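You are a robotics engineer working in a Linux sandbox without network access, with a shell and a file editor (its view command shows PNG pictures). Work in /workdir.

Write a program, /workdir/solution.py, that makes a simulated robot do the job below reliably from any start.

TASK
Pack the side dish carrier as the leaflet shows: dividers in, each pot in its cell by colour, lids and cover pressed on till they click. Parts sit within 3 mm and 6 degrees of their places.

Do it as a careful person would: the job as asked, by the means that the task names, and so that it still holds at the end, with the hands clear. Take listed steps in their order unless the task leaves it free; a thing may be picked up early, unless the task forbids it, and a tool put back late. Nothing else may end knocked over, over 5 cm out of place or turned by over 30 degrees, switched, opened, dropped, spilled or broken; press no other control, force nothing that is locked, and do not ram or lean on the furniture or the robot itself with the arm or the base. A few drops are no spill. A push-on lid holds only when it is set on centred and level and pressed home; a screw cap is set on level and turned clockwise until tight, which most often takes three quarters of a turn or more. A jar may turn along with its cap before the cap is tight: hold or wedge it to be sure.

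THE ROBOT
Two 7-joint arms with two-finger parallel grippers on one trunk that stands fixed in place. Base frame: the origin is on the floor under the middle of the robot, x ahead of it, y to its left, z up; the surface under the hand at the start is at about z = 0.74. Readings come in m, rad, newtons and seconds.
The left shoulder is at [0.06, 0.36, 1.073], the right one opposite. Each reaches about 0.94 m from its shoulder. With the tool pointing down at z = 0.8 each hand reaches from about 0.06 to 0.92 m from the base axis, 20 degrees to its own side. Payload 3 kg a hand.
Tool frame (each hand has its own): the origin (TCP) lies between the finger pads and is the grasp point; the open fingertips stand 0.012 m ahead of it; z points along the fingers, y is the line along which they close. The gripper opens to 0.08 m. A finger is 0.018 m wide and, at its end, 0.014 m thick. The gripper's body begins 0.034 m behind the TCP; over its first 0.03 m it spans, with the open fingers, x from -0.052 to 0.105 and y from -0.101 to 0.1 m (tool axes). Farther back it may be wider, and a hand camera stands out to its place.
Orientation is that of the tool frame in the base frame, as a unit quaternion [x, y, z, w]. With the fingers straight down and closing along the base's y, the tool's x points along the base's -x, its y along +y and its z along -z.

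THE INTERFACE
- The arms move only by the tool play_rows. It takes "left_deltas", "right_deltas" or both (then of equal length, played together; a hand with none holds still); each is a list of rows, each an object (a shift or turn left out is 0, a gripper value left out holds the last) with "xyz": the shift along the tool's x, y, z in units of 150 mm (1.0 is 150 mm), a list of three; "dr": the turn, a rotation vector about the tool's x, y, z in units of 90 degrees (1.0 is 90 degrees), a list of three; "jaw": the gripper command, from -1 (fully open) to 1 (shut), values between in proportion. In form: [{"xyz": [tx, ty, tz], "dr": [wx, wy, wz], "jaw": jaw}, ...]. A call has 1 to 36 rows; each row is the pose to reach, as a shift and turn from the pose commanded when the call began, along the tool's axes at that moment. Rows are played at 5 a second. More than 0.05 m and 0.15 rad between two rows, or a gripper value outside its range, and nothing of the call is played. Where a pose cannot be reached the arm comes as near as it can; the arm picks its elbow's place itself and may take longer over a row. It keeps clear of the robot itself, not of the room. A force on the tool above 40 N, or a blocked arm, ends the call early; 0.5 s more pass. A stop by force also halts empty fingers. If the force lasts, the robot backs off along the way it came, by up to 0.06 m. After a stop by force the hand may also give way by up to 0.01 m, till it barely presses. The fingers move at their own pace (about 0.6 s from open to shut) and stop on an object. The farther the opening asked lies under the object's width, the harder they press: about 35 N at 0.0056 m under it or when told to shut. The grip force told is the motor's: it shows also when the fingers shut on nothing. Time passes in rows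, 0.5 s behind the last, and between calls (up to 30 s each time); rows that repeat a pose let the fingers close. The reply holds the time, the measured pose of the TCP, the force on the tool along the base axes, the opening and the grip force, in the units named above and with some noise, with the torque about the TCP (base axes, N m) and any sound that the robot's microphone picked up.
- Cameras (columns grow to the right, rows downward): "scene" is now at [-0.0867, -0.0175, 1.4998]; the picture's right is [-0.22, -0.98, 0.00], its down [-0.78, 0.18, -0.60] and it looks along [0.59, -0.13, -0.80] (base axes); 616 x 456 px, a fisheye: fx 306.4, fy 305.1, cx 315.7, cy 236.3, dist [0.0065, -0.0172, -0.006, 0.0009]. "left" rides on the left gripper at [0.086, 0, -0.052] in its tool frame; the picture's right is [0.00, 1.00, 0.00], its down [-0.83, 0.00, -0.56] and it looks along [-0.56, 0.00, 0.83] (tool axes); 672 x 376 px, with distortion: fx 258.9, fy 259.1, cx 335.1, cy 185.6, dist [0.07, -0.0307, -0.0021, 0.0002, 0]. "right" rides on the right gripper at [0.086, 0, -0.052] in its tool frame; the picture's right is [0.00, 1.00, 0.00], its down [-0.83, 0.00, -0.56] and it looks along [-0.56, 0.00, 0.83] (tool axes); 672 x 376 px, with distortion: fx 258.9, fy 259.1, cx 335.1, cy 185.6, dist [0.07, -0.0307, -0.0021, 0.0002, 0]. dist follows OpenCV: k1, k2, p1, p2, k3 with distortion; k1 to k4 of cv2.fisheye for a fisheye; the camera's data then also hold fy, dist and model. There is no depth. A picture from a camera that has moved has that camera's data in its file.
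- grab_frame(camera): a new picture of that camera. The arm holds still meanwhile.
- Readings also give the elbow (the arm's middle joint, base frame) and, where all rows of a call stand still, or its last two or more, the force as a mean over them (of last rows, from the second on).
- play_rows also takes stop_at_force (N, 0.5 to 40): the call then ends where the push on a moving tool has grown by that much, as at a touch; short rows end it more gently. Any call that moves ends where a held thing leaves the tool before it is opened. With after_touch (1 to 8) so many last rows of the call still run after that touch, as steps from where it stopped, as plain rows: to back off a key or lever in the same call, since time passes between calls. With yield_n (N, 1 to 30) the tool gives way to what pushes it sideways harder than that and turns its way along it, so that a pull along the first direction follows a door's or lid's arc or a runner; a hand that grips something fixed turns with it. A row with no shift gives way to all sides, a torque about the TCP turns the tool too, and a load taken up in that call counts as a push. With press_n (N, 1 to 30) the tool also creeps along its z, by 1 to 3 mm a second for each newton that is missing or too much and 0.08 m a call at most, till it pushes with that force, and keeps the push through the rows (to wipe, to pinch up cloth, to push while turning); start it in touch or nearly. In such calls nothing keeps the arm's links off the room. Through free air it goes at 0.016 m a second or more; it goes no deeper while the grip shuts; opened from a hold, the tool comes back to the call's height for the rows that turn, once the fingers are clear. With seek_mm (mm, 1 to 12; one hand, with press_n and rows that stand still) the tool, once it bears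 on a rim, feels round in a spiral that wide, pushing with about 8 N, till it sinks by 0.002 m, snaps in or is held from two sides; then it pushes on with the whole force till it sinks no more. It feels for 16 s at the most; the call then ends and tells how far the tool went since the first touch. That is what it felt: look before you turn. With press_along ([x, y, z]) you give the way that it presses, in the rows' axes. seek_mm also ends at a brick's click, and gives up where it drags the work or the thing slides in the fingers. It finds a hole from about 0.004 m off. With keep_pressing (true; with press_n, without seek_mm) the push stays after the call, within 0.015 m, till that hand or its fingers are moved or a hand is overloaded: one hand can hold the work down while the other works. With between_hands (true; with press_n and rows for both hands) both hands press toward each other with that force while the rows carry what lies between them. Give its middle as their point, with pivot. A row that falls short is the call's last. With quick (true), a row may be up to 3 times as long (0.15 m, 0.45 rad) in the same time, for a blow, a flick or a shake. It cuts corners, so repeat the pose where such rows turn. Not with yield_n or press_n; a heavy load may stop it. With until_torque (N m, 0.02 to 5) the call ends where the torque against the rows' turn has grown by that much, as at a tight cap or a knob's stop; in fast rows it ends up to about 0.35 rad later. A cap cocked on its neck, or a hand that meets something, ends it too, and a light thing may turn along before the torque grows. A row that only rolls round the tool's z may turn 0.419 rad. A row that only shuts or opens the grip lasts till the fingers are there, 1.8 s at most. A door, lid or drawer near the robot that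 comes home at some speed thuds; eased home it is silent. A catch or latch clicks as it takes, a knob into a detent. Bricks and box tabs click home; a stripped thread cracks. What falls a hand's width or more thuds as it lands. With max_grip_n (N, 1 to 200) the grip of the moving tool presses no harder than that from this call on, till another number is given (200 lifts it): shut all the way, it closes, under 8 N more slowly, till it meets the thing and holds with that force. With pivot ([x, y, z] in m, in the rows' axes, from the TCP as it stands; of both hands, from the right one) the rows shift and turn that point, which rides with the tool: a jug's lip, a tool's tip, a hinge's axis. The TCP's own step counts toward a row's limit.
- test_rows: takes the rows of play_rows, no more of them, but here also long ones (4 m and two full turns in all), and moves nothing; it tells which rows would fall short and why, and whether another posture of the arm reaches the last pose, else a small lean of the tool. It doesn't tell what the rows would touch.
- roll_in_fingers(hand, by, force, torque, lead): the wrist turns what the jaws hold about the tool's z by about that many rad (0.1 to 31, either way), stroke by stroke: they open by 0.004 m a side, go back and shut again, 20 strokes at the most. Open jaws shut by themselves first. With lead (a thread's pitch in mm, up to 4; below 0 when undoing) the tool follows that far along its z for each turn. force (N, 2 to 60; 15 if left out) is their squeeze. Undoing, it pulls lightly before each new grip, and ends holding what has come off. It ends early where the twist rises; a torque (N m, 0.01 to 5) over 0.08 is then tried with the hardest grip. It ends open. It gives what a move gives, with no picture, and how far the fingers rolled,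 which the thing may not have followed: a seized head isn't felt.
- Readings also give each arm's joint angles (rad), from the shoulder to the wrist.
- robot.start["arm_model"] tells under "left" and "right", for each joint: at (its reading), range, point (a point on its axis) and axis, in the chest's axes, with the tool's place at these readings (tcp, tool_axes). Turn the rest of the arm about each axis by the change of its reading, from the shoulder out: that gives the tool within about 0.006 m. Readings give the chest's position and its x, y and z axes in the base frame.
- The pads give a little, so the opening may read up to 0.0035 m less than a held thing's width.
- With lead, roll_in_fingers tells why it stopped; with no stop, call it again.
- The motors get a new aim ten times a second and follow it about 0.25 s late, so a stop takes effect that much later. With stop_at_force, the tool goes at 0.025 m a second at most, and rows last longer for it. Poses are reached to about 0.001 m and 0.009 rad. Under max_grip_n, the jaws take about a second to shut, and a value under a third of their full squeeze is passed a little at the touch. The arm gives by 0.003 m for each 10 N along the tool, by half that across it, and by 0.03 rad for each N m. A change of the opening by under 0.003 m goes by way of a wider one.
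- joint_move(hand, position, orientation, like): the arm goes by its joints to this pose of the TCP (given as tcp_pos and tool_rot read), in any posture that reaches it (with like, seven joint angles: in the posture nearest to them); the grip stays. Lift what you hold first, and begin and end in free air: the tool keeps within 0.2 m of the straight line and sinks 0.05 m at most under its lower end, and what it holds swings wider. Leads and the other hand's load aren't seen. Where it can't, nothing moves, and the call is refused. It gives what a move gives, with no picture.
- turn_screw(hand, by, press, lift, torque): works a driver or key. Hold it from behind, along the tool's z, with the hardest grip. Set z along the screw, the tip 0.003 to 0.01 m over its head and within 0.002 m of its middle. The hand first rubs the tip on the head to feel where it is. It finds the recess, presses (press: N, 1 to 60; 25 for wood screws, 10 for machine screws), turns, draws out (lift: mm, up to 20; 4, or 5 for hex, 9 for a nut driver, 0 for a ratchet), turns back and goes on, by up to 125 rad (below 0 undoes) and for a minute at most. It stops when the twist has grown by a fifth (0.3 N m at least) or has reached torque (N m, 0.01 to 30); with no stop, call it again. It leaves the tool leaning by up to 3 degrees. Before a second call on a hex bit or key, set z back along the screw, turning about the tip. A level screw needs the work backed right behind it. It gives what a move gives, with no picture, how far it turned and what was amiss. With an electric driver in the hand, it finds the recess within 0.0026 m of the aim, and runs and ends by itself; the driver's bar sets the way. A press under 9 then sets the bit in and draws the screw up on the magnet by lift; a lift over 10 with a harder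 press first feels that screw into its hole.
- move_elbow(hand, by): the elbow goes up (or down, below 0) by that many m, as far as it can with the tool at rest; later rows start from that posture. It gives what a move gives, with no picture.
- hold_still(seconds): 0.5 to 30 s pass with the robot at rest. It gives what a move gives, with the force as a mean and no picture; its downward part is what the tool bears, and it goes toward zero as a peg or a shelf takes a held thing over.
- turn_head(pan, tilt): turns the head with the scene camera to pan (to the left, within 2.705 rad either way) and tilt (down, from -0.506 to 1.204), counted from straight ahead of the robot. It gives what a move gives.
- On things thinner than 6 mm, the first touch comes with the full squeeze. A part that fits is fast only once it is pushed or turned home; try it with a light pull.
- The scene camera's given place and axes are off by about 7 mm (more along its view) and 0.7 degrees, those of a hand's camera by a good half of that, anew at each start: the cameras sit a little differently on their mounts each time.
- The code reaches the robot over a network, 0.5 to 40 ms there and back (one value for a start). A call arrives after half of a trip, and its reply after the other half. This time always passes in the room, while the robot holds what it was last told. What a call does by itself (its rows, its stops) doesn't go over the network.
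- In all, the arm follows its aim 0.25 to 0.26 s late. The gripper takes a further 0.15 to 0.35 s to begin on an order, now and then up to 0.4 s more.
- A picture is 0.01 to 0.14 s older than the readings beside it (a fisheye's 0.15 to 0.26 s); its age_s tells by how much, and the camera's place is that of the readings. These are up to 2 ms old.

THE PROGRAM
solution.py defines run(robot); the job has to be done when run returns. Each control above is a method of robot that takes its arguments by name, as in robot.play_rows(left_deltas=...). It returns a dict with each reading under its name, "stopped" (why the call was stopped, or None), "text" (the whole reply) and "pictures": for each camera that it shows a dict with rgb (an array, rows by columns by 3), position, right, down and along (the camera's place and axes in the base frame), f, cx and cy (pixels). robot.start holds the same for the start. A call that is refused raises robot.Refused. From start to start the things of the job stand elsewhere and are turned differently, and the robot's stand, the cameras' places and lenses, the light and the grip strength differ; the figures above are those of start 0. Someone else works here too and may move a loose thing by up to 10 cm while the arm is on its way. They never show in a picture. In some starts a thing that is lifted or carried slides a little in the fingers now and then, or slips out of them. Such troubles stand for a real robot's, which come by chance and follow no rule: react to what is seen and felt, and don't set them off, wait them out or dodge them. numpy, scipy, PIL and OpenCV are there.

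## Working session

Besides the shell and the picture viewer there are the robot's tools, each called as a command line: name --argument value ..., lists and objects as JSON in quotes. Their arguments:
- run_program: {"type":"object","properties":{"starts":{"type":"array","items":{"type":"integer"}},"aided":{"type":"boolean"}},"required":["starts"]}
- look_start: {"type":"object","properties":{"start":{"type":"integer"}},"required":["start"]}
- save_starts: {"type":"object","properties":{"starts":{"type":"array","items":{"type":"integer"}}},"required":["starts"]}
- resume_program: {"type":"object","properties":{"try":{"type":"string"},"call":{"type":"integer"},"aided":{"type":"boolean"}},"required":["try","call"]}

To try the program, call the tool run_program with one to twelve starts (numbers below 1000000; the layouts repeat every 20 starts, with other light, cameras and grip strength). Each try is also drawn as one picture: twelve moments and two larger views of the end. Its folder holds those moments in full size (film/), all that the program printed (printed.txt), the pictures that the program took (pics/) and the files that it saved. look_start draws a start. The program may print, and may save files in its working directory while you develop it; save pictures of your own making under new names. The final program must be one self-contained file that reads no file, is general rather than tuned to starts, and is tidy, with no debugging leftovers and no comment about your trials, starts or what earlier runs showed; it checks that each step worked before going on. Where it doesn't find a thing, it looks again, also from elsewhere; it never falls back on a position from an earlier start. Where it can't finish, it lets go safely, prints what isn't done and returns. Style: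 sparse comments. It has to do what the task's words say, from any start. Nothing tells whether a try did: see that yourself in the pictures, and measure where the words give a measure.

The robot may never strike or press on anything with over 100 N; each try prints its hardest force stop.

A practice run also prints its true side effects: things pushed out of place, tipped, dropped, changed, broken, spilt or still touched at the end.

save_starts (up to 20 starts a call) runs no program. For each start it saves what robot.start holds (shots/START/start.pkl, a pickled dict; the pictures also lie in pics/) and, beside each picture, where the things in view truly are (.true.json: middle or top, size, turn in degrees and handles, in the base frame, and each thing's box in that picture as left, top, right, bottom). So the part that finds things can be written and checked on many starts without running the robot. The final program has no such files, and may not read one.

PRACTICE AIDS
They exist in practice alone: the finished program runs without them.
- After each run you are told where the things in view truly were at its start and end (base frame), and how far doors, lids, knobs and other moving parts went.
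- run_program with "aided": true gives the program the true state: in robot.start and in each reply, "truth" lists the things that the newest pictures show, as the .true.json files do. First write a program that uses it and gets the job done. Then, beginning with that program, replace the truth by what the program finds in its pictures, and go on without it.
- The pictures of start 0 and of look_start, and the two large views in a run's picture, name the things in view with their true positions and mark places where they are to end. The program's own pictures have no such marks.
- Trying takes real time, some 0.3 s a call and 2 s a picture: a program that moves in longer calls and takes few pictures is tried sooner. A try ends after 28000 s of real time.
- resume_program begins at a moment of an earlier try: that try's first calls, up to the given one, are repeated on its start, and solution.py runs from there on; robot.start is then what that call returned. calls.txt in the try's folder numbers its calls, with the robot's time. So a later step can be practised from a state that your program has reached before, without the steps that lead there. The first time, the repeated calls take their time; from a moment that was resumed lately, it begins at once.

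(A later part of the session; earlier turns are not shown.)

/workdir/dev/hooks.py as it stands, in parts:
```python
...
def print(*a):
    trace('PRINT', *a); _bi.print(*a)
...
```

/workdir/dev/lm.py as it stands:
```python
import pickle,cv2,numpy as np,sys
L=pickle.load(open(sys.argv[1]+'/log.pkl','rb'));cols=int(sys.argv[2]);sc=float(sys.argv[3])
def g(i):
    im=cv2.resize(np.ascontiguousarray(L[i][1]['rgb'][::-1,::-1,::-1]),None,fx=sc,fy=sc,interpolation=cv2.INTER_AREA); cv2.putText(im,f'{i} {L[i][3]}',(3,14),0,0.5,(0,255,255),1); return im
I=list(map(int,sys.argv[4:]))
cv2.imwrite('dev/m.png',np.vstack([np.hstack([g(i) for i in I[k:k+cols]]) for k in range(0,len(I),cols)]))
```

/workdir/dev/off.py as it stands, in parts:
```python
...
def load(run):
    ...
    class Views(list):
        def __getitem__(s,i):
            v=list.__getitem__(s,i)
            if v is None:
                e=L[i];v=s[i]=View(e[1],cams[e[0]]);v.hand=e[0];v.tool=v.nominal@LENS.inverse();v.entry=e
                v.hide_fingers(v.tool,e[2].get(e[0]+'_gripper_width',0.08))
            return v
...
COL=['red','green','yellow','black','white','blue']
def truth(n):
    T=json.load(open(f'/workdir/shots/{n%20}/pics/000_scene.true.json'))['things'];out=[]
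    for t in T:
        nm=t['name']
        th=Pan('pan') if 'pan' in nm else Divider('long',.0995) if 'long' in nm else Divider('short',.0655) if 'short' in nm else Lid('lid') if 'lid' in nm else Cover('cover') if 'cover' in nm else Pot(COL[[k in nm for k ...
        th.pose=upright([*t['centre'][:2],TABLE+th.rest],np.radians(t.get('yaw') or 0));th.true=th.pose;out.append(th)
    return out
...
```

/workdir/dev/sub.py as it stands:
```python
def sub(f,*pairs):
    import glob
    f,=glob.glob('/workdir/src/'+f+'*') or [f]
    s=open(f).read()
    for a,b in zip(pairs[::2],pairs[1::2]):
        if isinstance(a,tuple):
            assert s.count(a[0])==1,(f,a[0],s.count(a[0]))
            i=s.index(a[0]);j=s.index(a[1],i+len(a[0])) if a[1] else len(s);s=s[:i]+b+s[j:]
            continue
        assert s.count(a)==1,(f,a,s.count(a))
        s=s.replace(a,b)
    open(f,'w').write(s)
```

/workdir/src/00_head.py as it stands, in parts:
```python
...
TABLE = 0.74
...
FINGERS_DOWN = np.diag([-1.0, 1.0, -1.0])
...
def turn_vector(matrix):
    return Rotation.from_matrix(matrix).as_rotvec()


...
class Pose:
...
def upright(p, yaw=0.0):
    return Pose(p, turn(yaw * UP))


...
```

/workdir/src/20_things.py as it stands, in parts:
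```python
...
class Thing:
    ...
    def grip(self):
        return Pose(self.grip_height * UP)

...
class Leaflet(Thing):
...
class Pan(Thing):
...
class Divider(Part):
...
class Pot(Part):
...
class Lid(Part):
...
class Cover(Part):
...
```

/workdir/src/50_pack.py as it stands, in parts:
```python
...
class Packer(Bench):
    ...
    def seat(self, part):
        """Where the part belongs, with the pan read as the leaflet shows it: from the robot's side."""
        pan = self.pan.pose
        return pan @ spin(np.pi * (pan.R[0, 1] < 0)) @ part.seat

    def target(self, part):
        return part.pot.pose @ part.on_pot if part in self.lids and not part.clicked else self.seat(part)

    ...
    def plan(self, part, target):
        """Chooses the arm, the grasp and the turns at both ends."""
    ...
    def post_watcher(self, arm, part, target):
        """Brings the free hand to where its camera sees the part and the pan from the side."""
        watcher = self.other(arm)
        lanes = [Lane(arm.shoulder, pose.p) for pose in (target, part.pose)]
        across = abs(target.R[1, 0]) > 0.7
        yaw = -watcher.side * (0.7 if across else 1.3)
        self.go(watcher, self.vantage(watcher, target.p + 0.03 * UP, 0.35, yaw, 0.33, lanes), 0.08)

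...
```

```bash
cd /workdir/dev && cat > t9.py <<'E'
from off import *
import types
LF=[[0.738,-0.189,0],[0.743,-0.124,-0.261],[0.857,0.008,0],[0.712,-0.029,-0.02],[0.755,-0.044,0],[0.804,-0.047,-0.132],[0.825,0.058,-0.195],[0.743,0.092,-0.144],[0.743,0.092,-0.0],[0.833,-0.093,0.027],[0.882,-0.141,0.099],[0.861,-0.035,-0.112],[0.839,0.098,0],[0.741,-0.072,0.182],[0.773,-0.146,-0.15],[0.755,-0.039,-0.125],[0.908,-0.08,0],[0.771,-0.115,0],[0.888,-0.116,-0.139],[0.862,-0.105,0]]
LF[7]=[.874,-.139,.098]
def world(s):
    P=Packer(types.SimpleNamespace(start=pickle.load(open(f'../shots/{s}/start.pkl','rb'))))
    for t,x in zip([P.pan]+P.parts,truth(s)): t.pose=x.pose;t.found=True
    P.leaflet.pose=upright([*LF[s][:2],TABLE],LF[s][2]-np.pi/2);P.leaflet.found=True
    return P
if __name__=='__main__':
  for s in range(20):
    P=world(s);out=[];t0=time.time()
    for p in P.parts[:-1]:
        try:
            arm,g,a,b=P.plan(p,P.target(p))[:4];P.busy=arm;r=turn_vector(g.R@FINGERS_DOWN)
            o=arm.name[0]+(f'({g.p[0]*1000:.0f},{(g.p[2]-p.grip_height)*1000:.0f},{r[0]:.2f},{-r[1]:.2f})' if abs(r).max()+abs(g.p-p.grip.p).max()>1e-4 else '')
            if p.needs_watching:
                G=[];P.go=lambda a,g,o=None:G.append(g);P.post_watcher(arm,p,P.target(p));o+=f'[{G[0].yaw:.1f},{np.arcsin(G[0].R[2,0])*-1:.2f}]'
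            out.append(o)
        except (Lost,Trouble) as e: out.append('X' if isinstance(e,Lost) else 'T')
        p.pose=P.seat(p)
    print(s,*out,round(time.time()-t0))
E
python t9.py
```

```text
Traceback (most recent call last):
  File "/workdir/dev/t9.py", line 12, in <module>
    P=world(s);out=[];t0=time.time()
  File "/workdir/dev/t9.py", line 7, in world
    for t,x in zip([P.pan]+P.parts,truth(s)): t.pose=x.pose;t.found=True
                                   ~~~~~^^^
  File "/workdir/dev/off.py", line 23, in truth
    th=Pan('pan') if 'pan' in nm else Divider('long',.0995) if 'long' in nm else Divider('short',.0655) if 'short' in nm else Lid('lid') if 'lid' in nm else Cover('cover') if 'cover' in nm else Pot(COL[[k in nm for k in('kimchi','spinach','radish','black','sprout','seaweed')].index(True)])
                                      ~~~~~~~^^^^^^^^^^^^^^
TypeError: Divider.__init__() missing 1 required positional argument: 'half_length'
```

```bash
cd /workdir/dev && python - <<'E'
from sub import sub
sub('/workdir/dev/off.py',("        th=Pan('pan')","        th.pose="),'''        th=make('pan' if 'pan' in nm else nm if 'pot' not in nm else 'lid' if 'lid' in nm else COL[[k in nm for k in('kimchi','spinach','radish','black','sprout','seaweed')].index(True)]+' pot')
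''','def truth(n):','''def make(nm):
    t=Lid(Pot('red',Pose())) if nm.startswith('lid') else Pan('pan') if nm=='pan' else Divider(nm,Pose(),.0995 if 'long' in nm else .0655) if 'divider' in nm else Cover('cover',Pose()) if 'cover' in nm else Leaflet(nm) if 'leaf' in nm else Pot(nm.split()[0],Pose())
    t.name=nm;t.found=True;return t
def state(v):
    out={};v.camera.mount=Pose(*v.entry[4])
    for k,x in v.entry[5].items(): out[k]=make(k);out[k].pose=Pose(*x[:2])
    return out
def truth(n):''',"e=L[i];v=s[i]","e=L[i]\n                if e[1]['rgb'].ndim<3: e[1]['rgb']=cv2.imdecode(e[1]['rgb'],1)\n                v=s[i]")
sub('/workdir/dev/lm.py',"def g(i):\n","def g(i):\n    if L[i][1]['rgb'].ndim<3: L[i][1]['rgb']=cv2.imdecode(L[i][1]['rgb'],1)\n")
E
python t9.py
```

```text
0 r(0,4,-0.08,-0.00)[-0.7,0.48] r(55,4,0.00,-0.00)[-1.3,0.48] r(55,4,0.00,-0.00)[-1.3,0.48] r(0,1,0.00,-0.20) r(0,1,0.00,0.20) l(0,1,0.00,-0.20) l(0,1,0.00,0.20) l(0,2,0.00,-0.40) l(0,1,0.00,-0.20) l l l l r r 2
1 r(0,4,0.00,-0.00)[-0.7,0.48] r(55,4,0.00,-0.00)[-1.3,0.48] r(55,4,0.00,-0.00)[-1.3,0.48] r(0,1,0.00,-0.20) r(0,2,0.00,-0.40) r(0,1,0.00,0.20) r(0,1,0.00,0.20) r(0,1,0.00,0.20) r r l l l(0,1,0.00,0.20) r r 2
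2 l(0,4,0.00,-0.00)[1.1,0.48] l(-55,4,0.00,-0.00)[1.3,0.48] l(-55,4,0.00,-0.00)[1.3,0.48] l(0,1,0.00,-0.20) l(0,1,0.00,0.20) l(0,1,0.00,-0.20) l(0,1,0.00,0.20) l(0,2,0.00,-0.40) l(0,1,0.00,0.20) l l l l l r 2
3 r(0,4,-0.16,-0.00)[-1.3,0.33] r(55,4,0.00,-0.00)[-1.5,0.48] r(55,4,0.00,-0.00)[-1.5,0.48] r(0,1,0.00,-0.20) r(0,1,0.00,0.20) r(0,1,0.00,0.20) r(0,1,0.00,0.20) l(0,2,0.00,-0.40) l(0,1,0.00,-0.20) l l l l l(0,1,0.00,-0.20) l 2
4 r(0,4,0.00,-0.00)[-1.5,0.48] r(55,4,0.00,-0.00)[-1.5,0.48] r(55,4,0.00,-0.00)[-1.5,0.48] r(0,1,0.00,-0.20) l(0,1,0.00,0.20) l(0,1,0.00,-0.20) r(0,1,0.00,0.20) l(0,2,0.00,-0.40) l(0,1,0.00,-0.20) l l l l l l 3
5 r(0,4,0.00,-0.00)[-0.9,0.48] r(55,4,0.00,-0.00)[-1.3,0.48] r(-55,4,0.00,-0.00)[-1.1,0.48] r(0,1,0.00,-0.20) r(0,1,0.00,0.20) r(0,1,0.00,0.20) r(0,1,0.00,0.20) l(0,2,0.00,-0.40) l(0,1,0.00,-0.20) l l l l(0,1,0.00,0.20) r r 2
6 r(0,4,0.00,-0.00)[-1.1,0.48] r(-55,4,0.00,-0.00)[-1.3,0.48] r(55,4,0.00,-0.00)[-1.3,0.48] r(0,1,0.00,-0.20) l(0,2,0.00,-0.40) l(0,1,0.00,-0.20) l(0,1,0.00,0.20) l(0,2,0.00,-0.40) l(0,2,0.00,-0.40) l l l l r r 2
7 r(0,4,-0.16,-0.00)[-0.9,0.48] r(55,4,-0.08,-0.00)[-1.3,0.48] r(-55,4,0.00,-0.00)[-1.3,0.48] r(0,1,0.00,-0.20) r(0,1,0.00,0.20) r(0,1,0.00,0.20) r(0,1,0.00,0.20) l(0,1,0.00,0.20) l(0,1,0.00,0.20) l l r r r r 2
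8 r(0,4,-0.16,-0.00)[-1.1,0.33] r(55,4,0.00,-0.00)[-1.3,0.48] r(55,4,0.00,-0.00)[-1.3,0.48] r(0,1,0.00,-0.20) r(0,1,0.00,0.20) l(0,1,0.00,-0.20) l(0,1,0.00,0.20) l(0,2,0.00,-0.40) l(0,2,0.00,-0.40) l l l l l r 2
9 r(-55,4,-0.16,-0.00)[-0.9,0.48] r(55,4,0.00,-0.00)[-1.3,0.48] r(-55,4,0.00,-0.00)[-1.3,0.48] r(0,1,0.00,-0.20) r(0,1,0.00,0.20) r(0,1,0.00,-0.20) r(0,1,0.00,0.20) l(0,1,0.00,0.20) l(0,1,0.00,0.20) l l(0,1,0.00,0.20) r r r r 2
10 r(0,4,0.00,-0.00)[-0.9,0.48] r(55,4,0.00,-0.00)[-1.3,0.48] r(-55,4,0.00,-0.00)[-1.3,0.48] r(0,1,0.00,-0.20) l(0,1,0.00,0.20) r(0,1,0.00,0.20) r(0,1,0.00,0.20) l(0,1,0.00,0.20) l(0,1,0.00,0.20) l l r r r r 2
11 r(0,4,0.00,-0.00)[-0.9,0.48] r(-55,4,0.00,-0.00)[-1.3,0.48] r(55,4,0.00,-0.00)[-1.3,0.48] r(0,1,0.00,-0.20) r(0,1,0.00,0.20) r(0,1,0.00,0.20) r(0,1,0.00,0.20) l(0,1,0.00,0.20) l(0,1,0.00,0.20) l l(0,1,0.00,0.20) r r r r 2
12 l(0,4,0.08,-0.00)[0.7,0.48] l(55,4,0.00,-0.00)[1.3,0.48] l(-55,4,0.00,-0.00)[1.3,0.48] l(0,1,0.00,-0.20) l(0,1,0.00,0.20) l(0,1,0.00,-0.20) l(0,1,0.00,0.20) l(0,1,0.00,0.20) l(0,2,0.00,-0.40) l l l l r r 2
13 r(0,4,0.00,-0.00)[-1.3,0.33] r(55,4,0.00,-0.00)[-1.5,0.48] r(55,4,0.00,-0.00)[-1.5,0.48] r(0,1,0.00,-0.20) r(0,1,0.00,0.20) r(0,1,0.00,0.20) r(0,1,0.00,0.20) l(0,2,0.00,-0.40) l(0,1,0.00,-0.20) l l l l l l(0,1,0.00,0.20) 3
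14 r(0,4,0.00,-0.00)[-1.1,0.33] r(-55,4,0.00,-0.00)[-1.5,0.48] r(55,4,0.00,-0.00)[-1.3,0.48] r(0,1,0.00,-0.20) r(0,1,0.00,0.20) l(0,1,0.00,-0.20) l(0,1,0.00,0.20) l(0,2,0.00,-0.40) l(0,2,0.00,-0.40) l l l l l(0,1,0.00,-0.20) r 3
15 r(0,4,0.00,-0.00)[-1.1,0.33] r(55,4,0.00,-0.00)[-1.5,0.48] r(55,4,0.00,-0.00)[-1.3,0.48] r(0,1,0.00,-0.20) r(0,1,0.00,0.20) r(0,1,0.00,0.20) r(0,1,0.00,0.20) l(0,2,0.00,-0.40) l(0,1,0.00,-0.20) l l l l l r 3
16 r(0,4,-0.16,-0.00)[-0.7,0.48] r(-55,4,0.00,-0.00)[-1.3,0.48] r(-55,4,0.00,-0.00)[-1.3,0.48] l(0,1,0.00,-0.20) l(0,1,0.00,0.20) l(0,1,0.00,-0.20) l(0,1,0.00,0.20) l(0,2,0.00,-0.40) l(0,1,0.00,-0.20) l l l l r r 2
17 r(0,4,0.00,-0.00)[-1.1,0.33] r(55,4,0.00,-0.00)[-1.3,0.48] r(55,4,0.00,-0.00)[-1.3,0.48] r(0,1,0.00,-0.20) r(0,1,0.00,-0.20) r(0,1,0.00,0.20) r(0,1,0.00,0.20) r(0,2,0.00,-0.40) r(0,1,0.00,0.20) r r r r r r 3
18 r(0,4,-0.16,-0.00)[-0.9,0.48] r(-55,4,0.00,-0.00)[-1.3,0.48] r(-55,4,0.00,-0.00)[-1.3,0.48] r(0,1,0.00,-0.20) r(0,1,0.00,0.20) l(0,1,0.00,0.20) l(0,1,0.00,0.20) l(0,1,0.00,0.20) l(0,1,0.00,-0.20) l l l(0,1,0.00,0.20) r r r 2
19 r(0,4,0.00,-0.00)[-0.9,0.48] r(55,4,0.00,-0.00)[-1.3,0.48] r(55,4,0.00,-0.00)[-1.3,0.48] r(0,1,0.00,-0.20) l(0,1,0.00,0.20) l(0,1,0.00,0.20) l(0,1,0.00,0.20) l(0,1,0.00,0.20) l(0,1,0.00,0.20) l l r r r r 2
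```

```bash
cd /workdir; wc -l src/*.py dev/hooks.py; cat src/00_head.py src/10_view.py
```

```text
   96 src/00_head.py
   94 src/10_view.py
  270 src/20_things.py
  123 src/25_fit.py
  139 src/30_arm.py
  130 src/40_bench.py
  237 src/50_pack.py
   83 dev/hooks.py
 1172 total
"""Packs the side dish carrier: dividers, pots by colour, lids, cover. Units: m, rad, N."""
import cv2
import numpy as np
from scipy.spatial.transform import Rotation

TABLE = 0.74
UP = np.array([0.0, 0.0, 1.0])
FINGERS_DOWN = np.diag([-1.0, 1.0, -1.0])


# ---------------------------------------------------------------- geometry

def turn(vector):
    return Rotation.from_rotvec(vector).as_matrix()


def turn_vector(matrix):
    return Rotation.from_matrix(matrix).as_rotvec()


def dot(a, b):
    return np.einsum("...i,...i", a, b)


def length(vector):
    return np.sqrt(dot(vector, vector))


def beyond(a, b):
    """Signed distance from a right-angled corner, given those from its two faces."""
    return np.hypot(np.maximum(a, 0), np.maximum(b, 0)) + np.minimum(np.maximum(a, b), 0)


def unit(vector):
    return vector / (length(vector)[..., None] + 1e-12)


def wrap(angle, period=2 * np.pi):
    return (angle + period / 2) % period - period / 2


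def grid(*axes):
    return np.stack(np.meshgrid(*axes, indexing="ij"), -1).reshape(-1, len(axes))


def spokes(angles):
    return np.stack([np.cos(angles), np.sin(angles), np.zeros_like(angles)], -1)


def ring(radius, height, count=16):
    return radius * spokes(np.arange(count) * 2 * np.pi / count) + height * UP


class Pose:
    def __init__(self, p=(0, 0, 0), R=np.eye(3)):
        self.p, self.R = np.array(p, float), np.array(R, float)

    def __matmul__(self, other):
        if isinstance(other, Pose):
            return Pose(self @ other.p, self.R @ other.R)
        return np.asarray(other) @ self.R.T + self.p

    def inverse(self):
        return Pose(-self.p @ self.R, self.R.T)

    def shifted(self, by):
        return Pose(self.p + by, self.R)

    def at_height(self, z):
        return Pose([self.p[0], self.p[1], z], self.R)

    def nudged(self, step):
        return self @ Pose(step[:3], turn(step[3:]))

    @property
    def yaw(self):
        return np.arctan2(-self.R[0, 1], self.R[1, 1])

    @property
    def tilt(self):
        return np.arccos(np.clip(self.R[2, 2], -1, 1))


def spin(yaw):
    return Pose(R=turn(yaw * UP))


def upright(p, yaw=0.0):
    return Pose(p, turn(yaw * UP))


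def tool_pose(p, yaw=0.0, lean=0.0):
    """Fingers down; a positive lean points them away from the hand camera's side."""
    return Pose(p, turn(yaw * UP) @ turn([0, -lean, 0]) @ FINGERS_DOWN)



# ---------------------------------------------------------------- pictures

LENS = Pose([0.0863, 0, -0.052], turn([0, -0.5969, 0]) @ turn(np.pi / 2 * UP))
FINGERTIP = grid([-0.011, 0.011], [-0.001, 0.017], [-0.012, 0.014])
FINGER = np.vstack([grid([-0.011, 0.011], [0, 0.018], [-0.004]), grid([-0.015, 0.015], [0, 0.045], [-0.04])])
PALM = grid([-0.03, 0.03], [-0.104, 0.104], [-0.035, -0.13])
WRIST = grid([-0.05, 0.05], [-0.05, 0.05], [-0.1, -0.25])
CAMERA_BODY = grid([0, 0.11], [-0.023, 0.023], [-0.034, -0.1])


def camera_pose(picture):
    axes = np.transpose([picture["right"], picture["down"], picture["along"]])
    return Pose(picture["position"], turn(turn_vector(axes)))


def opponent_colours(rgb):
    """Warmth, redness beyond that of the table's wood, and brightness, freed of the colour cast."""
    pixels = rgb[::3, ::3].reshape(-1, 3).astype(float)
    pixels = pixels[(pixels.min(1) > 30) & (pixels.max(1) < 245)]
    cast = np.ones(3)
    for tolerance in (0.16, 0.08, 0.05):
        grey = pixels[(np.ptp(pixels / cast, axis=1) < tolerance * pixels.max(1)) & (pixels.min(1) > 70)]
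        if len(grey) > 50:
            cast = np.median(grey / grey.mean(1, keepdims=True), 0)
    r, g, b = (pixels / cast).T
    wood = (r - b > 0.2 * r) & (r - b < 0.55 * r) & (r > g) & (g > b)
    hue = np.median((r - g)[wood] / (g - b)[wood]) if wood.sum() > 50 else 0.75
    r, g, b = cv2.split(cv2.GaussianBlur(rgb / cast, (0, 0), 0.6))
    return np.dstack([r - b, r - g - np.clip(hue, 0.6, 0.9) * (g - b), g]).astype(np.float32)


class Camera:
    """What is learnt about one camera: the offset of its readings and how it sits on its mount."""

    def __init__(self, picture, tool):
        given, nominal = camera_pose(picture), tool @ LENS
        self.shift, self.twist = nominal.p - given.p, nominal.R @ given.R.T
        self.mount = Pose()

    def nudge(self, step):
        self.mount = self.mount.nudged(step)


class View:
    def __init__(self, picture, camera):
        self.picture, self.camera = picture, camera
        given = camera_pose(picture)
        self.nominal = Pose(given.p + camera.shift, camera.twist @ given.R)
        self.colours = opponent_colours(picture["rgb"])
        self.clear = np.pad(np.ones(np.subtract(self.colours.shape[:2], 8), np.uint8), 4)

    @property
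    def pose(self):
        return self.nominal @ self.camera.mount

    def project(self, points):
        local = self.pose.inverse() @ points
        depth = np.maximum(local[..., 2], length(local[..., :2]) / 8)
        x, y = local[..., 0] / depth, local[..., 1] / depth
        k1, k2, p1, p2, k3 = self.picture["dist"]
        r = np.minimum(x * x + y * y, 2.6)
        gain = 1 + r * (k1 + r * (k2 + r * k3)) + 2 * (p1 * y + p2 * x)
        return np.stack([self.picture["f"] * (x * gain + p2 * r) + self.picture["cx"],
                         self.picture["fy"] * (y * gain + p1 * r) + self.picture["cy"]], -1).astype(np.float32)

    def sample(self, points):
        """The colours at a table of points, and which of them the picture shows."""
        blocks = np.array_split(self.project(points), len(points) // 30000 + 1)
        return (np.vstack([cv2.remap(self.colours, pixels, None, cv2.INTER_CUBIC) for pixels in blocks]),
                np.vstack([cv2.remap(self.clear, pixels, None, cv2.INTER_NEAREST) for pixels in blocks]) > 0)

    def shows(self, points):
        return self.sample(points[:, None])[1][:, 0]

    def tint(self, places, patch, percentile=50):
        """Relative warmth, relative redness and log brightness over a patch at each place."""
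        warmth, redness, green = np.moveaxis(self.sample(places[:, None] + patch)[0], -1, 0)
        level = np.maximum(green, 0) + np.maximum(warmth, 0) / 2 + 10
        return np.percentile([warmth / level, redness / level, 0.35 * np.log(level)], percentile, axis=2).T

    def hide(self, corners):
        cv2.fillConvexPoly(self.clear, cv2.convexHull(self.project(corners).astype(np.int32)), 0)

    def hide_fingers(self, tool, opening):
        for side in (-1, 1):
            for corners in (FINGERTIP, FINGER):
                self.hide(tool @ ((corners + [0, opening / 2, 0]) * [1, side, 1]))

    def hide_hand(self, tool, opening):
        self.hide_fingers(tool, opening)
        for corners in (PALM, WRIST, CAMERA_BODY):
            self.hide(tool @ corners)
```

```bash
cd /workdir; cat src/20_things.py
```

```text
# ---------------------------------------------------------------- things

# How the opponent colours change outward across an edge.
TO_WOOD, FROM_BROWN, FROM_DARK, FROM_WHITE = (1, 0, 0), (0, -2, 0), (0, 0, 0.6), (0.33, 0, -0.6)
POT_CUES = {"red": (-0.1, -0.8, 0), "green": (0.3, 1, 0.1), "yellow": (-0.5, 0.5, 0.1),
            "black": (0.5, 0, 0.4), "white": (1.3, 0, -0.4), "blue": (1, 0, 0)}
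POT_TINTS = {"red": (0.88, 0.6, 1.5), "green": (0.2, -0.38, 1.5), "yellow": (0.64, -0.07, 1.72),
             "black": (0.24, 0.03, 1.3), "white": (0.2, 0, 1.75), "blue": (-0.25, 0.03, 1.45)}


def arc(radius, height, middle, half, count, cue, shown=1):
    out = spokes(middle[:, None] + np.reshape(half, (-1, 1)) * (2 * np.arange(count) + 1 - count) / count)
    return radius * out + height * UP, np.cross(UP, out), out, cue, np.reshape(shown, (-1, 1, 1))


def bar(start, end, outward, count, cue, shown=1):
    start, end, outward = (np.reshape(value, (-1, 1, 3)) for value in (start, end, outward))
    points = start + (end - start) * np.linspace(0.1, 0.9, count)[:, None]
    return points, end - start, outward, cue, np.reshape(shown, (-1, 1, 1))


def sides(half_x, half_y, height):
    """The ends and the outward direction of each side of a level rectangle."""
    for out in spokes(np.arange(4) * np.pi / 2).round():
        half, along = np.array([half_x, half_y, 0]), np.cross(UP, out)
        yield (out - along) * half + height * UP, (out + along) * half + height * UP, out


class Thing:
    """Has its origin under its middle, and rests on the table or rides with a holder."""

    solids = []  # half length, half width, corner radius, bottom, top
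    symmetry = np.pi  # 0 if round
    rest = 0.0
    grip_height = 0.0
    search_step = 0.005
    sure = 0.85  # share of the outline that leaves no doubt

    def __init__(self, name):
        self.name, self.holder, self.local, self.found = name, None, Pose(), False

    @property
    def pose(self):
        return self.holder.pose @ self.local if self.holder else self.local

    @pose.setter
    def pose(self, pose):
        self.local = self.holder.pose.inverse() @ pose if self.holder else pose

    @property
    def radius(self):
        return self.solids[0][0]

    @property
    def grip(self):
        return Pose(self.grip_height * UP)

    @property
    def level_slack(self):
        return np.array([0.01, 0.01, 0, 0, 0, 0.1 * bool(self.symmetry)])

    @property
    def search_yaws(self):
        return np.arange(0, self.symmetry + 1e-6, 1.2 * self.search_step / self.radius)

    @property
    def footprint(self):
        if not self.symmetry:
            return ring(self.radius, 0)
        return grid(np.linspace(-1, 1, 11), np.linspace(-1, 1, 7), [0]) * self.solids[0][:3]

    def nudge(self, step):
        self.local = (self.local @ self.grip).nudged(step) @ self.grip.inverse()

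    def ride_with(self, holder):
        self.holder, self.pose = holder, self.pose

    def rides_with(self, other):
        return self.holder is other or isinstance(self.holder, Thing) and self.holder.rides_with(other)

    def offset_from(self, pose):
        """How far its farthest point is from where it would be in that pose."""
        step = pose.inverse() @ self.pose
        whole_turns = step.yaw - (wrap(step.yaw, self.symmetry) if self.symmetry else 0)
        return length(step @ spin(-whole_turns) @ self.footprint - self.footprint).max()

    def distance(self, points):
        x, y, z = np.moveaxis(self.pose.inverse() @ points, -1, 0)
        nearest = np.inf
        for half_x, half_y, corner, bottom, top in self.solids:
            level = beyond(abs(x) - half_x + corner, abs(y) - half_y + corner) - corner
            nearest = np.minimum(nearest, beyond(level, np.maximum(bottom - z, z - top)))
        return nearest

    def outline(self, eye, count):
        """Edge points as seen from each eye, with their normals, their cues and whether they show."""
        edges = [np.broadcast_arrays(*edge, eye[:, None]) for edge in self.edges(eye, count)]
        points, along, outward, cues, shown, eyes = (np.concatenate(column, 1) for column in zip(*edges))
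        normals = unit(np.cross(along, points - eyes))
        return points, normals * np.sign(dot(normals, outward))[..., None], cues, shown[..., 0] > 0

    def colour_fits(self, view, places):
        return np.ones(len(places), bool)


class Lane(Thing):
    """The room that an arm needs between its shoulder and a place."""

    def __init__(self, shoulder, place):
        super().__init__("lane")
        way = (place - shoulder)[:2]
        self.solids = [(length(way) / 2 + 0.13, 0.13, 0.13, -1, 1)]
        self.pose = upright((shoulder + place) / 2, np.arctan2(way[1], way[0]))


class Leaflet(Thing):
    solids = [(0.213, 0.03, 0, 0, 0.305)]
    search_step, sure = 0.014, 0.75
    search_yaws = np.linspace(-0.6, 0.6, 17) - np.pi / 2
    slope = turn([-0.46, 0, 0])

    def distance(self, points):
        return super().distance(self.pose @ (self.pose.inverse() @ points @ self.slope - [0, 0.03, 0]))

    def edges(self, eye, count):
        corner, up = np.array([self.radius, 0, 0]), self.slope @ UP
        yield bar(-corner, corner, -up, 3 * count, TO_WOOD)
        for end in (-corner, corner):
            yield bar(end, end + 0.1 * up, end, count, TO_WOOD)

    def colour_fits(self, view, places):
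        return view.tint(places, ring(0.025, 0), 20)[:, 0] < 0.1


class Pan(Thing):
    solids = [(0.1085, 0.0745, 0, 0, 0.016), (0.103, 0.069, 0, 0, 0.026)]
    search_step = 0.01
    floor, pitch = 0.004, 0.068

    def edges(self, eye, count):
        for flange, rim in zip(sides(0.1083, 0.0744, 0.0159), sides(0.103, 0.069, 0.0259)):
            over_flange, over_rim = eye - flange[0], eye - rim[0]
            wider = over_flange @ rim[2] * over_rim[:, 2] < over_rim @ rim[2] * over_flange[:, 2]
            start, end, out = np.where(wider[:, None, None], flange, rim).swapaxes(0, 1)
            underside = np.outer(over_flange @ rim[2] > 0, 0.002 * UP)
            yield bar(start - underside, end - underside, out, 2 * count, TO_WOOD)


class Part(Thing):
    """A thing that is to end on a seat in the pan."""

    width, opening, release, squeeze = 0.0, 0.0, 0.0, 30
    depth = 0.0  # from free air down to the seat
    leans = (0, -0.2, 0.2, -0.4)
    pick_spins = seat_spins = (0, np.pi)
    clicks, needs_watching = False, False

    def __init__(self, name, seat):
        super().__init__(name)
        self.seat, self.clicked, self.done = seat, False, False

    def grasps(self):
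        """Costs and tool poses in the part's frame."""
        for lean in self.leans:
            yield 5 * abs(lean), tool_pose((self.grip_height + 0.006 * abs(lean)) * UP, 0, lean)

    def tilted_by(self, grasp):
        """How the shutting fingers move the part."""
        return Pose()


class Divider(Part):
    rest, grip_height, search_step, sure = 0.005, 0.032, 0.0025, 0.7
    width, opening, release, depth = 0.003, 0.013, 0.012, 0.04
    needs_watching = True
    height = 0.034

    def __init__(self, name, seat, half_length):
        super().__init__(name, seat)
        self.solids = [(half_length, 0.0015, 0, 0, self.height)]

    def edges(self, eye, count):
        top = self.height * UP
        for start, end, out in sides(self.radius - 0.0002, 0.0015, 0):
            facing, along = (eye - end) @ out > 0, np.cross(UP, out)
            yield bar(end, end + top, out + along, count, FROM_BROWN, facing != ((eye - end) @ along > 0))
            if out[1]:
                yield bar(start + top, end + top, out + UP, count, FROM_BROWN, ~facing)
                yield bar(start, end, out - UP, count, FROM_BROWN, facing)

    def colour_fits(self, view, places):
        warmth, redness, _ = view.tint(places, [0.026 * UP]).T
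        return (redness > 0.09) & (redness < 0.4) & (warmth < 0.75)

    def grasps(self):
        """Beside the leaflet, the hand finds room by rolling, or by gripping higher or off the middle."""
        for roll, shift, rise, lean in grid([0, -0.08, 0.08, -0.16, 0.16], [0, -0.055, 0.055], [0, 0.004], [0, -0.25]):
            cost = 12 * abs(roll) + 40 * abs(shift) + 200 * rise + 8 * abs(lean)
            yield cost, Pose([shift, 0, self.grip_height + rise], turn([roll, 0, 0])) @ tool_pose([0, 0, 0], 0, lean)

    def tilted_by(self, grasp):
        slot = Pose(0.004 * UP)
        return slot @ Pose(R=turn([np.arcsin(grasp.R[2, 1]), 0, 0])) @ slot.inverse()


class Pot(Part):
    solids = [(0.026, 0.026, 0.026, 0, 0.046)]
    symmetry, grip_height, sure = 0, 0.0475, 0.75
    width, opening, release, squeeze, depth = 0.052, 0.08, 0.06, 20, 0.04
    pick_spins = np.arange(24) * np.pi / 12
    seat_spins = grid(np.arange(4) * np.pi / 2, [0.6, np.pi / 4, 0.97]).sum(1)

    def __init__(self, colour, seat):
        super().__init__(f"{colour} pot", seat)
        self.colour = colour

    def edges(self, eye, count):
        foot, rim, low, high, cue = 0.0229, 0.0258, 0.001, 0.0458, POT_CUES[self.colour]
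        near = np.arctan2(eye[:, 1], eye[:, 0])
        half = np.arccos(np.clip((foot + (rim - foot) * eye[:, 2] / high) / (length(eye[:, :2]) + 1e-9), -1, 1))
        yield arc(rim, high, near + np.pi, np.pi - half, 3 * count, cue)
        yield arc(foot, low, near, half, count, cue, half > 0.5)
        for out in (spokes(near + half), spokes(near - half)):
            yield bar(foot * out + low * UP, rim * out + high * UP, out, count // 2, cue, half > 1)

    def colour_fits(self, view, places):
        eye = view.pose.p - places
        wall = 0.025 * spokes(np.arctan2(eye[:, 1:2], eye[:, :1]) + np.linspace(-0.8, 0.8, 7)) + 0.032 * UP
        nearest = length(view.tint(places, wall)[:, None] - list(POT_TINTS.values())).argmin(1)
        return (nearest == list(POT_TINTS).index(self.colour)) & (length(eye[:, :2]) > 0.35 * eye[:, 2])


class Lid(Part):
    solids = [(0.029, 0.029, 0.029, 0, 0.009), (0.008, 0.008, 0.008, 0, 0.023)]
    symmetry, grip_height = 0, 0.0235
    width, opening, release, depth = 0.016, 0.045, 0.03, 0.016
    pick_spins = seat_spins = np.arange(24) * np.pi / 12
    clicks = True
    on_pot = Pose(0.0395 * UP)

    def __init__(self, pot):
        super().__init__(f"lid of the {pot.name}", pot.seat @ self.on_pot)
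        self.pot = pot

    def edges(self, eye, count):
        near = np.arctan2(eye[:, 1], eye[:, 0])
        yield arc(0.0291, 0.0091, near, np.pi, 4 * count, FROM_WHITE)

    def colour_fits(self, view, places):
        warmth, redness, brightness = view.tint(places, ring(0.017, 0.009, 8)).T
        return (np.hypot(warmth, redness) < 0.13) & (brightness > 1.45)


class Cover(Part):
    solids = [(0.108, 0.074, 0, 0, 0.057), (0.04, 0.007, 0, 0, 0.084)]
    grip_height, search_step = 0.076, 0.006
    width, opening, release, squeeze, depth = 0.015, 0.045, 0.04, 60, 0.06
    leans = (0, -0.2, 0.2)
    clicks, needs_watching = True, True

    def edges(self, eye, count):
        for start, end, out in sides(0.10755, 0.0737, 0.05705):
            yield bar(start, end, out, 2 * count, TO_WOOD, (eye - end) @ out < 0)
        for start, end, out in sides(0.0393, 0.0066, 0.0824):
            yield bar(start, end, out, count, FROM_DARK, (eye - end) @ out < 0)

    def colour_fits(self, view, places):
        return view.tint(places, ring(0.002, 0.08, 3))[:, 2] < 1.55
```

```bash
cd /workdir; cat src/25_fit.py src/30_arm.py
```

```text
# ---------------------------------------------------------------- matching outlines

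def hidden(points, eye, things):
    rays = points[:, None] + (eye - points)[:, None] * np.linspace(0.1, 0.9, 40)[:, None] ** 2
    blocked = np.zeros(len(points), bool)
    for thing in things:
        if thing.distance(rays[::4, ::4]).min() < 0.03:
            blocked |= thing.distance(rays).min(1) < 0.001
    return blocked


class Match:
    """The edges that a view shows within some pixels of a thing's outline."""

    def __init__(self, view, thing, others, window):
        pose, eye = thing.pose, view.pose.p
        points, normals, cues, shown = (column[0] for column in thing.outline((pose.inverse() @ eye)[None], 12))
        points, normals, cues = pose @ points[shown], normals[shown] @ pose.R.T, cues[shown]
        pixel = length(points - eye)[:, None] / view.picture["f"]
        steps = np.arange(-window - 1.5, window + 1.51, 0.25)
        colours, clear = view.sample(points[:, None] + (normals * pixel)[:, None] * steps[:, None])
        slope, steps = dot(colours[:, 8:] - colours[:, :-8], cues[:, None]), steps[5:-5]
        before, here, after = slope[:, :-2], slope[:, 1:-1], slope[:, 2:]
        peaks = np.where((here > before) & (here >= after), here, 0)
        best = np.arange(len(points)), np.argmax(peaks / (1 + (steps / window) ** 2), 1)
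        bend = np.minimum(before + after - 2 * here, -1e-6)[best]
        self.points, self.normals = points, normals / pixel
        self.usable = clear[:, 4:-4].all(1) & ~hidden(points, eye, [other for other in others if other is not thing])
        self.offsets = steps[best[1]] + 0.125 * np.clip((before - after)[best] / bend, -1, 1)
        self.weights = self.usable * np.clip(peaks[best] / 6 - 0.5, 0, 1)

    def hits(self, tolerance):
        return self.weights * (abs(self.offsets) < np.maximum(1.2, tolerance * length(self.normals)))

    def rates(self, frame):
        """Pixels by which each edge point moves for shifts along and turns about a frame's axes."""
        return np.hstack([self.normals @ frame.R, np.cross(self.points - frame.p, self.normals) @ frame.R])


def support(views, thing, others, needed=0.5, tolerance=0.0007):
    """The share of the outline that lies on edges; it counts less if too little of it is in sight."""
    matches = [Match(view, thing, others, round(tolerance * 3000)) for view in views]
    in_sight = sum(match.usable.mean() for match in matches)
    return sum(match.hits(tolerance).mean() for match in matches) / max(in_sight, needed)


def fit(views, slacks, others, windows=(4, 2.5, 1.5, 1.5)):
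    """Moves things or camera mounts within their slack till the outlines lie on the edges."""
    slack = np.concatenate(list(slacks.values()))
    used = np.zeros(len(slack))
    columns = {item: slice(6 * index, 6 * index + 6) for index, item in enumerate(slacks)}
    pairs = [(view, item) for view in views for item in slacks if isinstance(item, Thing)]
    for window in windows:
        rows = []
        for view, thing in pairs:
            match = Match(view, thing, others, window)
            rate = np.zeros((len(match.points), len(slack)))
            rate[:, columns[thing]] = match.rates(thing.pose @ thing.grip)
            if view.camera in columns:
                rate[:, columns[view.camera]] = -match.rates(view.pose)
            rows.append((rate * slack, match.offsets, match.weights))
        rates, offsets, weights = (np.concatenate(column) for column in zip(*rows))
        step = np.zeros(len(slack))
        for scale in window * np.array([1, 0.5, 0.3, 0.25, 0.25, 0.25]):
            weighted = rates.T * weights / (1 + ((offsets - rates @ step) / scale) ** 2)
            step = np.linalg.solve(weighted @ rates + np.eye(len(slack)), weighted @ offsets - used)
        used += step
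        for item in slacks:
            item.nudge((step * slack)[columns[item]])


def rough_scores(view, thing, places, axes, gap):
    points, normals, cues, shown = thing.outline((view.pose.p - places) @ axes, 4)
    (inner, clear), (outer, also) = (view.sample((points + way * normals) @ axes.T + places[:, None])
                                     for way in (-gap, gap))
    usable = shown & clear & also
    return (np.tanh(dot(outer - inner, cues) / 20) * usable).sum(1) / np.maximum(usable.sum(1), 0.7 * shown.sum(1))


def guesses(view, thing, places, turns, step, count):
    """The poses that fit best among all places and turns, no two of them close together."""
    found = []
    if len(places):
        scores = np.array([rough_scores(view, thing, places, axes, 0.7 * step) for axes in turns])
        while len(found) < count and scores.max() > 0.15:
            row, column = np.unravel_index(scores.argmax(), scores.shape)
            found.append(Pose(places[column], turns[row]))
            scores[:, length(places - places[column]) < 2.5 * step] = 0
    return found


def table_guesses(view, thing, others, middle, reach):
    """Likely poses on the free table around a place."""
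    offsets = np.arange(-reach, reach, thing.search_step)
    places = grid(offsets, offsets, [0])
    places = places[length(places) < reach] + [middle[0], middle[1], TABLE + thing.rest]
    places = places[view.shows(places + thing.grip.p)]
    if len(places):
        places = places[thing.colour_fits(view, places)]
    places = places[is_free(places, thing, others)]
    return guesses(view, thing, places, [turn(yaw * UP) for yaw in thing.search_yaws], thing.search_step, 4)


def is_free(places, thing, others):
    free = np.ones(len(places), bool)
    for other in others:
        if other is not thing and not other.rides_with(thing):
            free &= other.distance(places + 0.005 * UP) > 0.015
    return free


def best_fit(views, thing, others, starts, slack, needed=0.5):
    """Support and pose of the best fit from any of the starts; the thing itself stays as it was."""
    before, best = thing.local, (0.0, None)
    for thing.pose in starts:
        fit(views, {thing: slack}, others, (6, 4, 2.5, 1.5, 1.5))
        score = support(views, thing, others, needed)
        if score > best[0] + 0.02:
            best = score, thing.pose
    thing.local = before
    return best

# ---------------------------------------------------------------- arms

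FINGER_SKIN = np.vstack([grid([-0.009, 0.009], [0, 0.014], [0.012]), [0, 0.017, 0], [0, 0.028, -0.025]])
HAND_SKIN = np.vstack([grid([-0.025, 0, 0.025], np.linspace(-0.085, 0.085, 9), [-0.036]),
                       grid([-0.02, 0.02], [-0.096, 0.096], [-0.041]),
                       grid([-0.025, 0.025], [-0.103, 0.103], [-0.065, -0.11]),
                       grid([-0.05, 0.05, 0.08, 0.105], [-0.02, 0.02], [-0.034, -0.08]),
                       ring(0.09, -0.15, 8), ring(0.07, -0.28, 8)])


class Trouble(Exception):
    """A step went wrong in a way that another attempt may mend."""


class Moved(Trouble):
    """A thing was seen in a new place."""


class Missing(Trouble):
    def __init__(self, thing):
        super().__init__(f"the {thing.name} is not where it was")
        self.thing = thing


class Lost(Exception):
    """The job cannot be finished."""


class Arm:
    def __init__(self, robot, name):
        self.robot, self.name, self.reply = robot, name, robot.start
        self.side = 1 if name == "left" else -1
        model = robot.start["arm_model"][name]
        chest = Pose(robot.start["chest position"], np.transpose(robot.start["chest axes"]))
        self.shoulder = chest @ model["point"][0]
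        self.aim = Pose(self.read("tcp_pos"), turn(turn_vector(chest.R @ np.transpose(model["tool_axes"]))))
        self.doubt = np.array([0.2, 0.01])
        self.camera = Camera(robot.start["pictures"][name], self.aim)
        self.held, self.sounds = None, ""

    def read(self, what):
        return np.array(self.reply[f"{self.name}_{what}"])

    @property
    def pose(self):
        return Pose(self.read("tcp_pos"), Rotation.from_quat(self.read("tool_rot")).as_matrix())

    @property
    def opening(self):
        return float(self.read("gripper_width"))

    def bearing(self, p):
        return np.arctan2(p[1] - self.shoulder[1], p[0] - self.shoulder[0])

    def unwrapped_yaw(self, pose):
        """The tool's yaw, counted so that it stays inside the last joint's range."""
        middle = self.bearing(pose.p) - self.side * np.pi / 4
        return middle + wrap(pose.yaw - middle)

    def strain(self, pose):
        """How awkward a tool pose is for this arm; infinite if it is out of reach."""
        along = pose.R[:, 2]
        flange = pose.p - 0.207 * along - self.shoulder
        outward = unit(flange - along * (flange @ along))
        stretch = length(flange - 0.088 * outward)
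        roll = self.side * np.arctan2(-outward @ pose.R[:, 1], -outward @ pose.R[:, 0])
        roll = wrap(roll + np.pi / 4) - np.pi / 4
        if not (0.225 < stretch < 0.713 and -3.4 < roll < 1.8):
            return np.inf
        return 0.15 * roll ** 2 + (max(0, stretch - 0.66) / 0.03) ** 2 + (max(0, 0.30 - stretch) / 0.04) ** 2

    def play(self, poses, opening=None, **options):
        """Plays the poses as rows and keeps track of the commanded pose, from which rows count."""
        rows = []
        for pose in poses:
            step = self.aim.inverse() @ pose
            rows.append({"xyz": (step.p / 0.15).tolist(), "dr": (turn_vector(step.R) / (np.pi / 2)).tolist()})
        if opening is not None:
            rows[0]["jaw"] = float(np.clip(1 - opening / 0.04, -1, 1))
        self.reply = self.robot.play_rows(**{f"{self.name}_deltas": rows}, **options)
        self.sounds += str(self.reply.get("heard", ""))
        goal, tool = poses[-1], self.pose
        miss, twist = tool.p - goal.p, turn_vector(goal.R.T @ tool.R)
        arrived = length(miss) < 0.005 and length(twist) < 0.03 and not self.reply["stopped"]
        if not arrived or "press_n" in options:
            self.doubt[0] = 1e6
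        if length(twist) > 0.03:
            self.doubt[1] = 1e6
        # Running mean of the misses; a doubt of 1 is the scatter of a single arrival.
        gain = self.doubt / (self.doubt + 1)
        self.aim = Pose(goal.p + gain[0] * miss, turn(turn_vector(goal.R @ turn(gain[1] * twist))))
        self.doubt = gain + [0.02, 0.002]
        if "press_n" in options:
            self.doubt[0] = 5
        return arrived

    def line(self, start, goal, step):
        """Rows along a straight line, eased at both ends."""
        swing = self.unwrapped_yaw(goal) - self.unwrapped_yaw(start)
        rest = turn_vector((turn(swing * UP) @ start.R).T @ goal.R)
        count = max(length(goal.p - start.p) / step, np.hypot(swing, length(rest)) / 0.14)
        pace = np.r_[0.4, np.ones(int(count)), 0.55, 0.1]
        return [Pose(start.p + s * (goal.p - start.p), turn(s * swing * UP) @ start.R @ turn(s * rest))
                for s in np.cumsum(pace) / pace.sum()]

    def move(self, *goals, step=0.045, opening=None):
        legs = [self.line(a, b, step) for a, b in zip((self.aim,) + goals, goals)]
        poses = sum(legs, [])
        while poses:
            if not self.play(poses[:21], opening):
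                raise Trouble(f"the {self.name} arm did not arrive ({self.reply['stopped'] or 'out of reach'})")
            poses, opening = poses[21:], None

    def feel(self, goal, force):
        """Goes slowly toward the goal; tells whether it got there without a touch."""
        count = int(np.clip(length(goal.p - self.aim.p) / 0.004 + 1, 1, 36))
        way = [Pose(p, goal.R) for p in np.linspace(self.aim.p, goal.p, count + 1)[1:]]
        return self.play(way, stop_at_force=force)

    def press(self, force, rows=8, **options):
        self.play([self.aim] * rows, press_n=force, press_along=(-UP @ self.aim.R).tolist(), **options)

    def jaws(self, opening, **options):
        self.play([self.aim] * 2, opening, **options)

    def look(self):
        view = View(self.robot.grab_frame(camera=self.name)["pictures"][self.name], self.camera)
        view.hide_fingers(self.pose, self.opening)
        return view

    def skin(self, pose, opening):
        """Points on the hand, the forearm and what is held, for a pose of the tool."""
        finger = FINGER_SKIN + [0, opening / 2, 0]
        points = [HAND_SKIN, finger, finger * [1, -1, 1]]
        if self.held:
            points.append(self.held.local @ self.held.footprint)
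        forearm = np.linspace(pose @ (-0.25 * UP), self.shoulder + 0.2 * UP, 6)
        return np.vstack([pose @ np.vstack(points), forearm])
```

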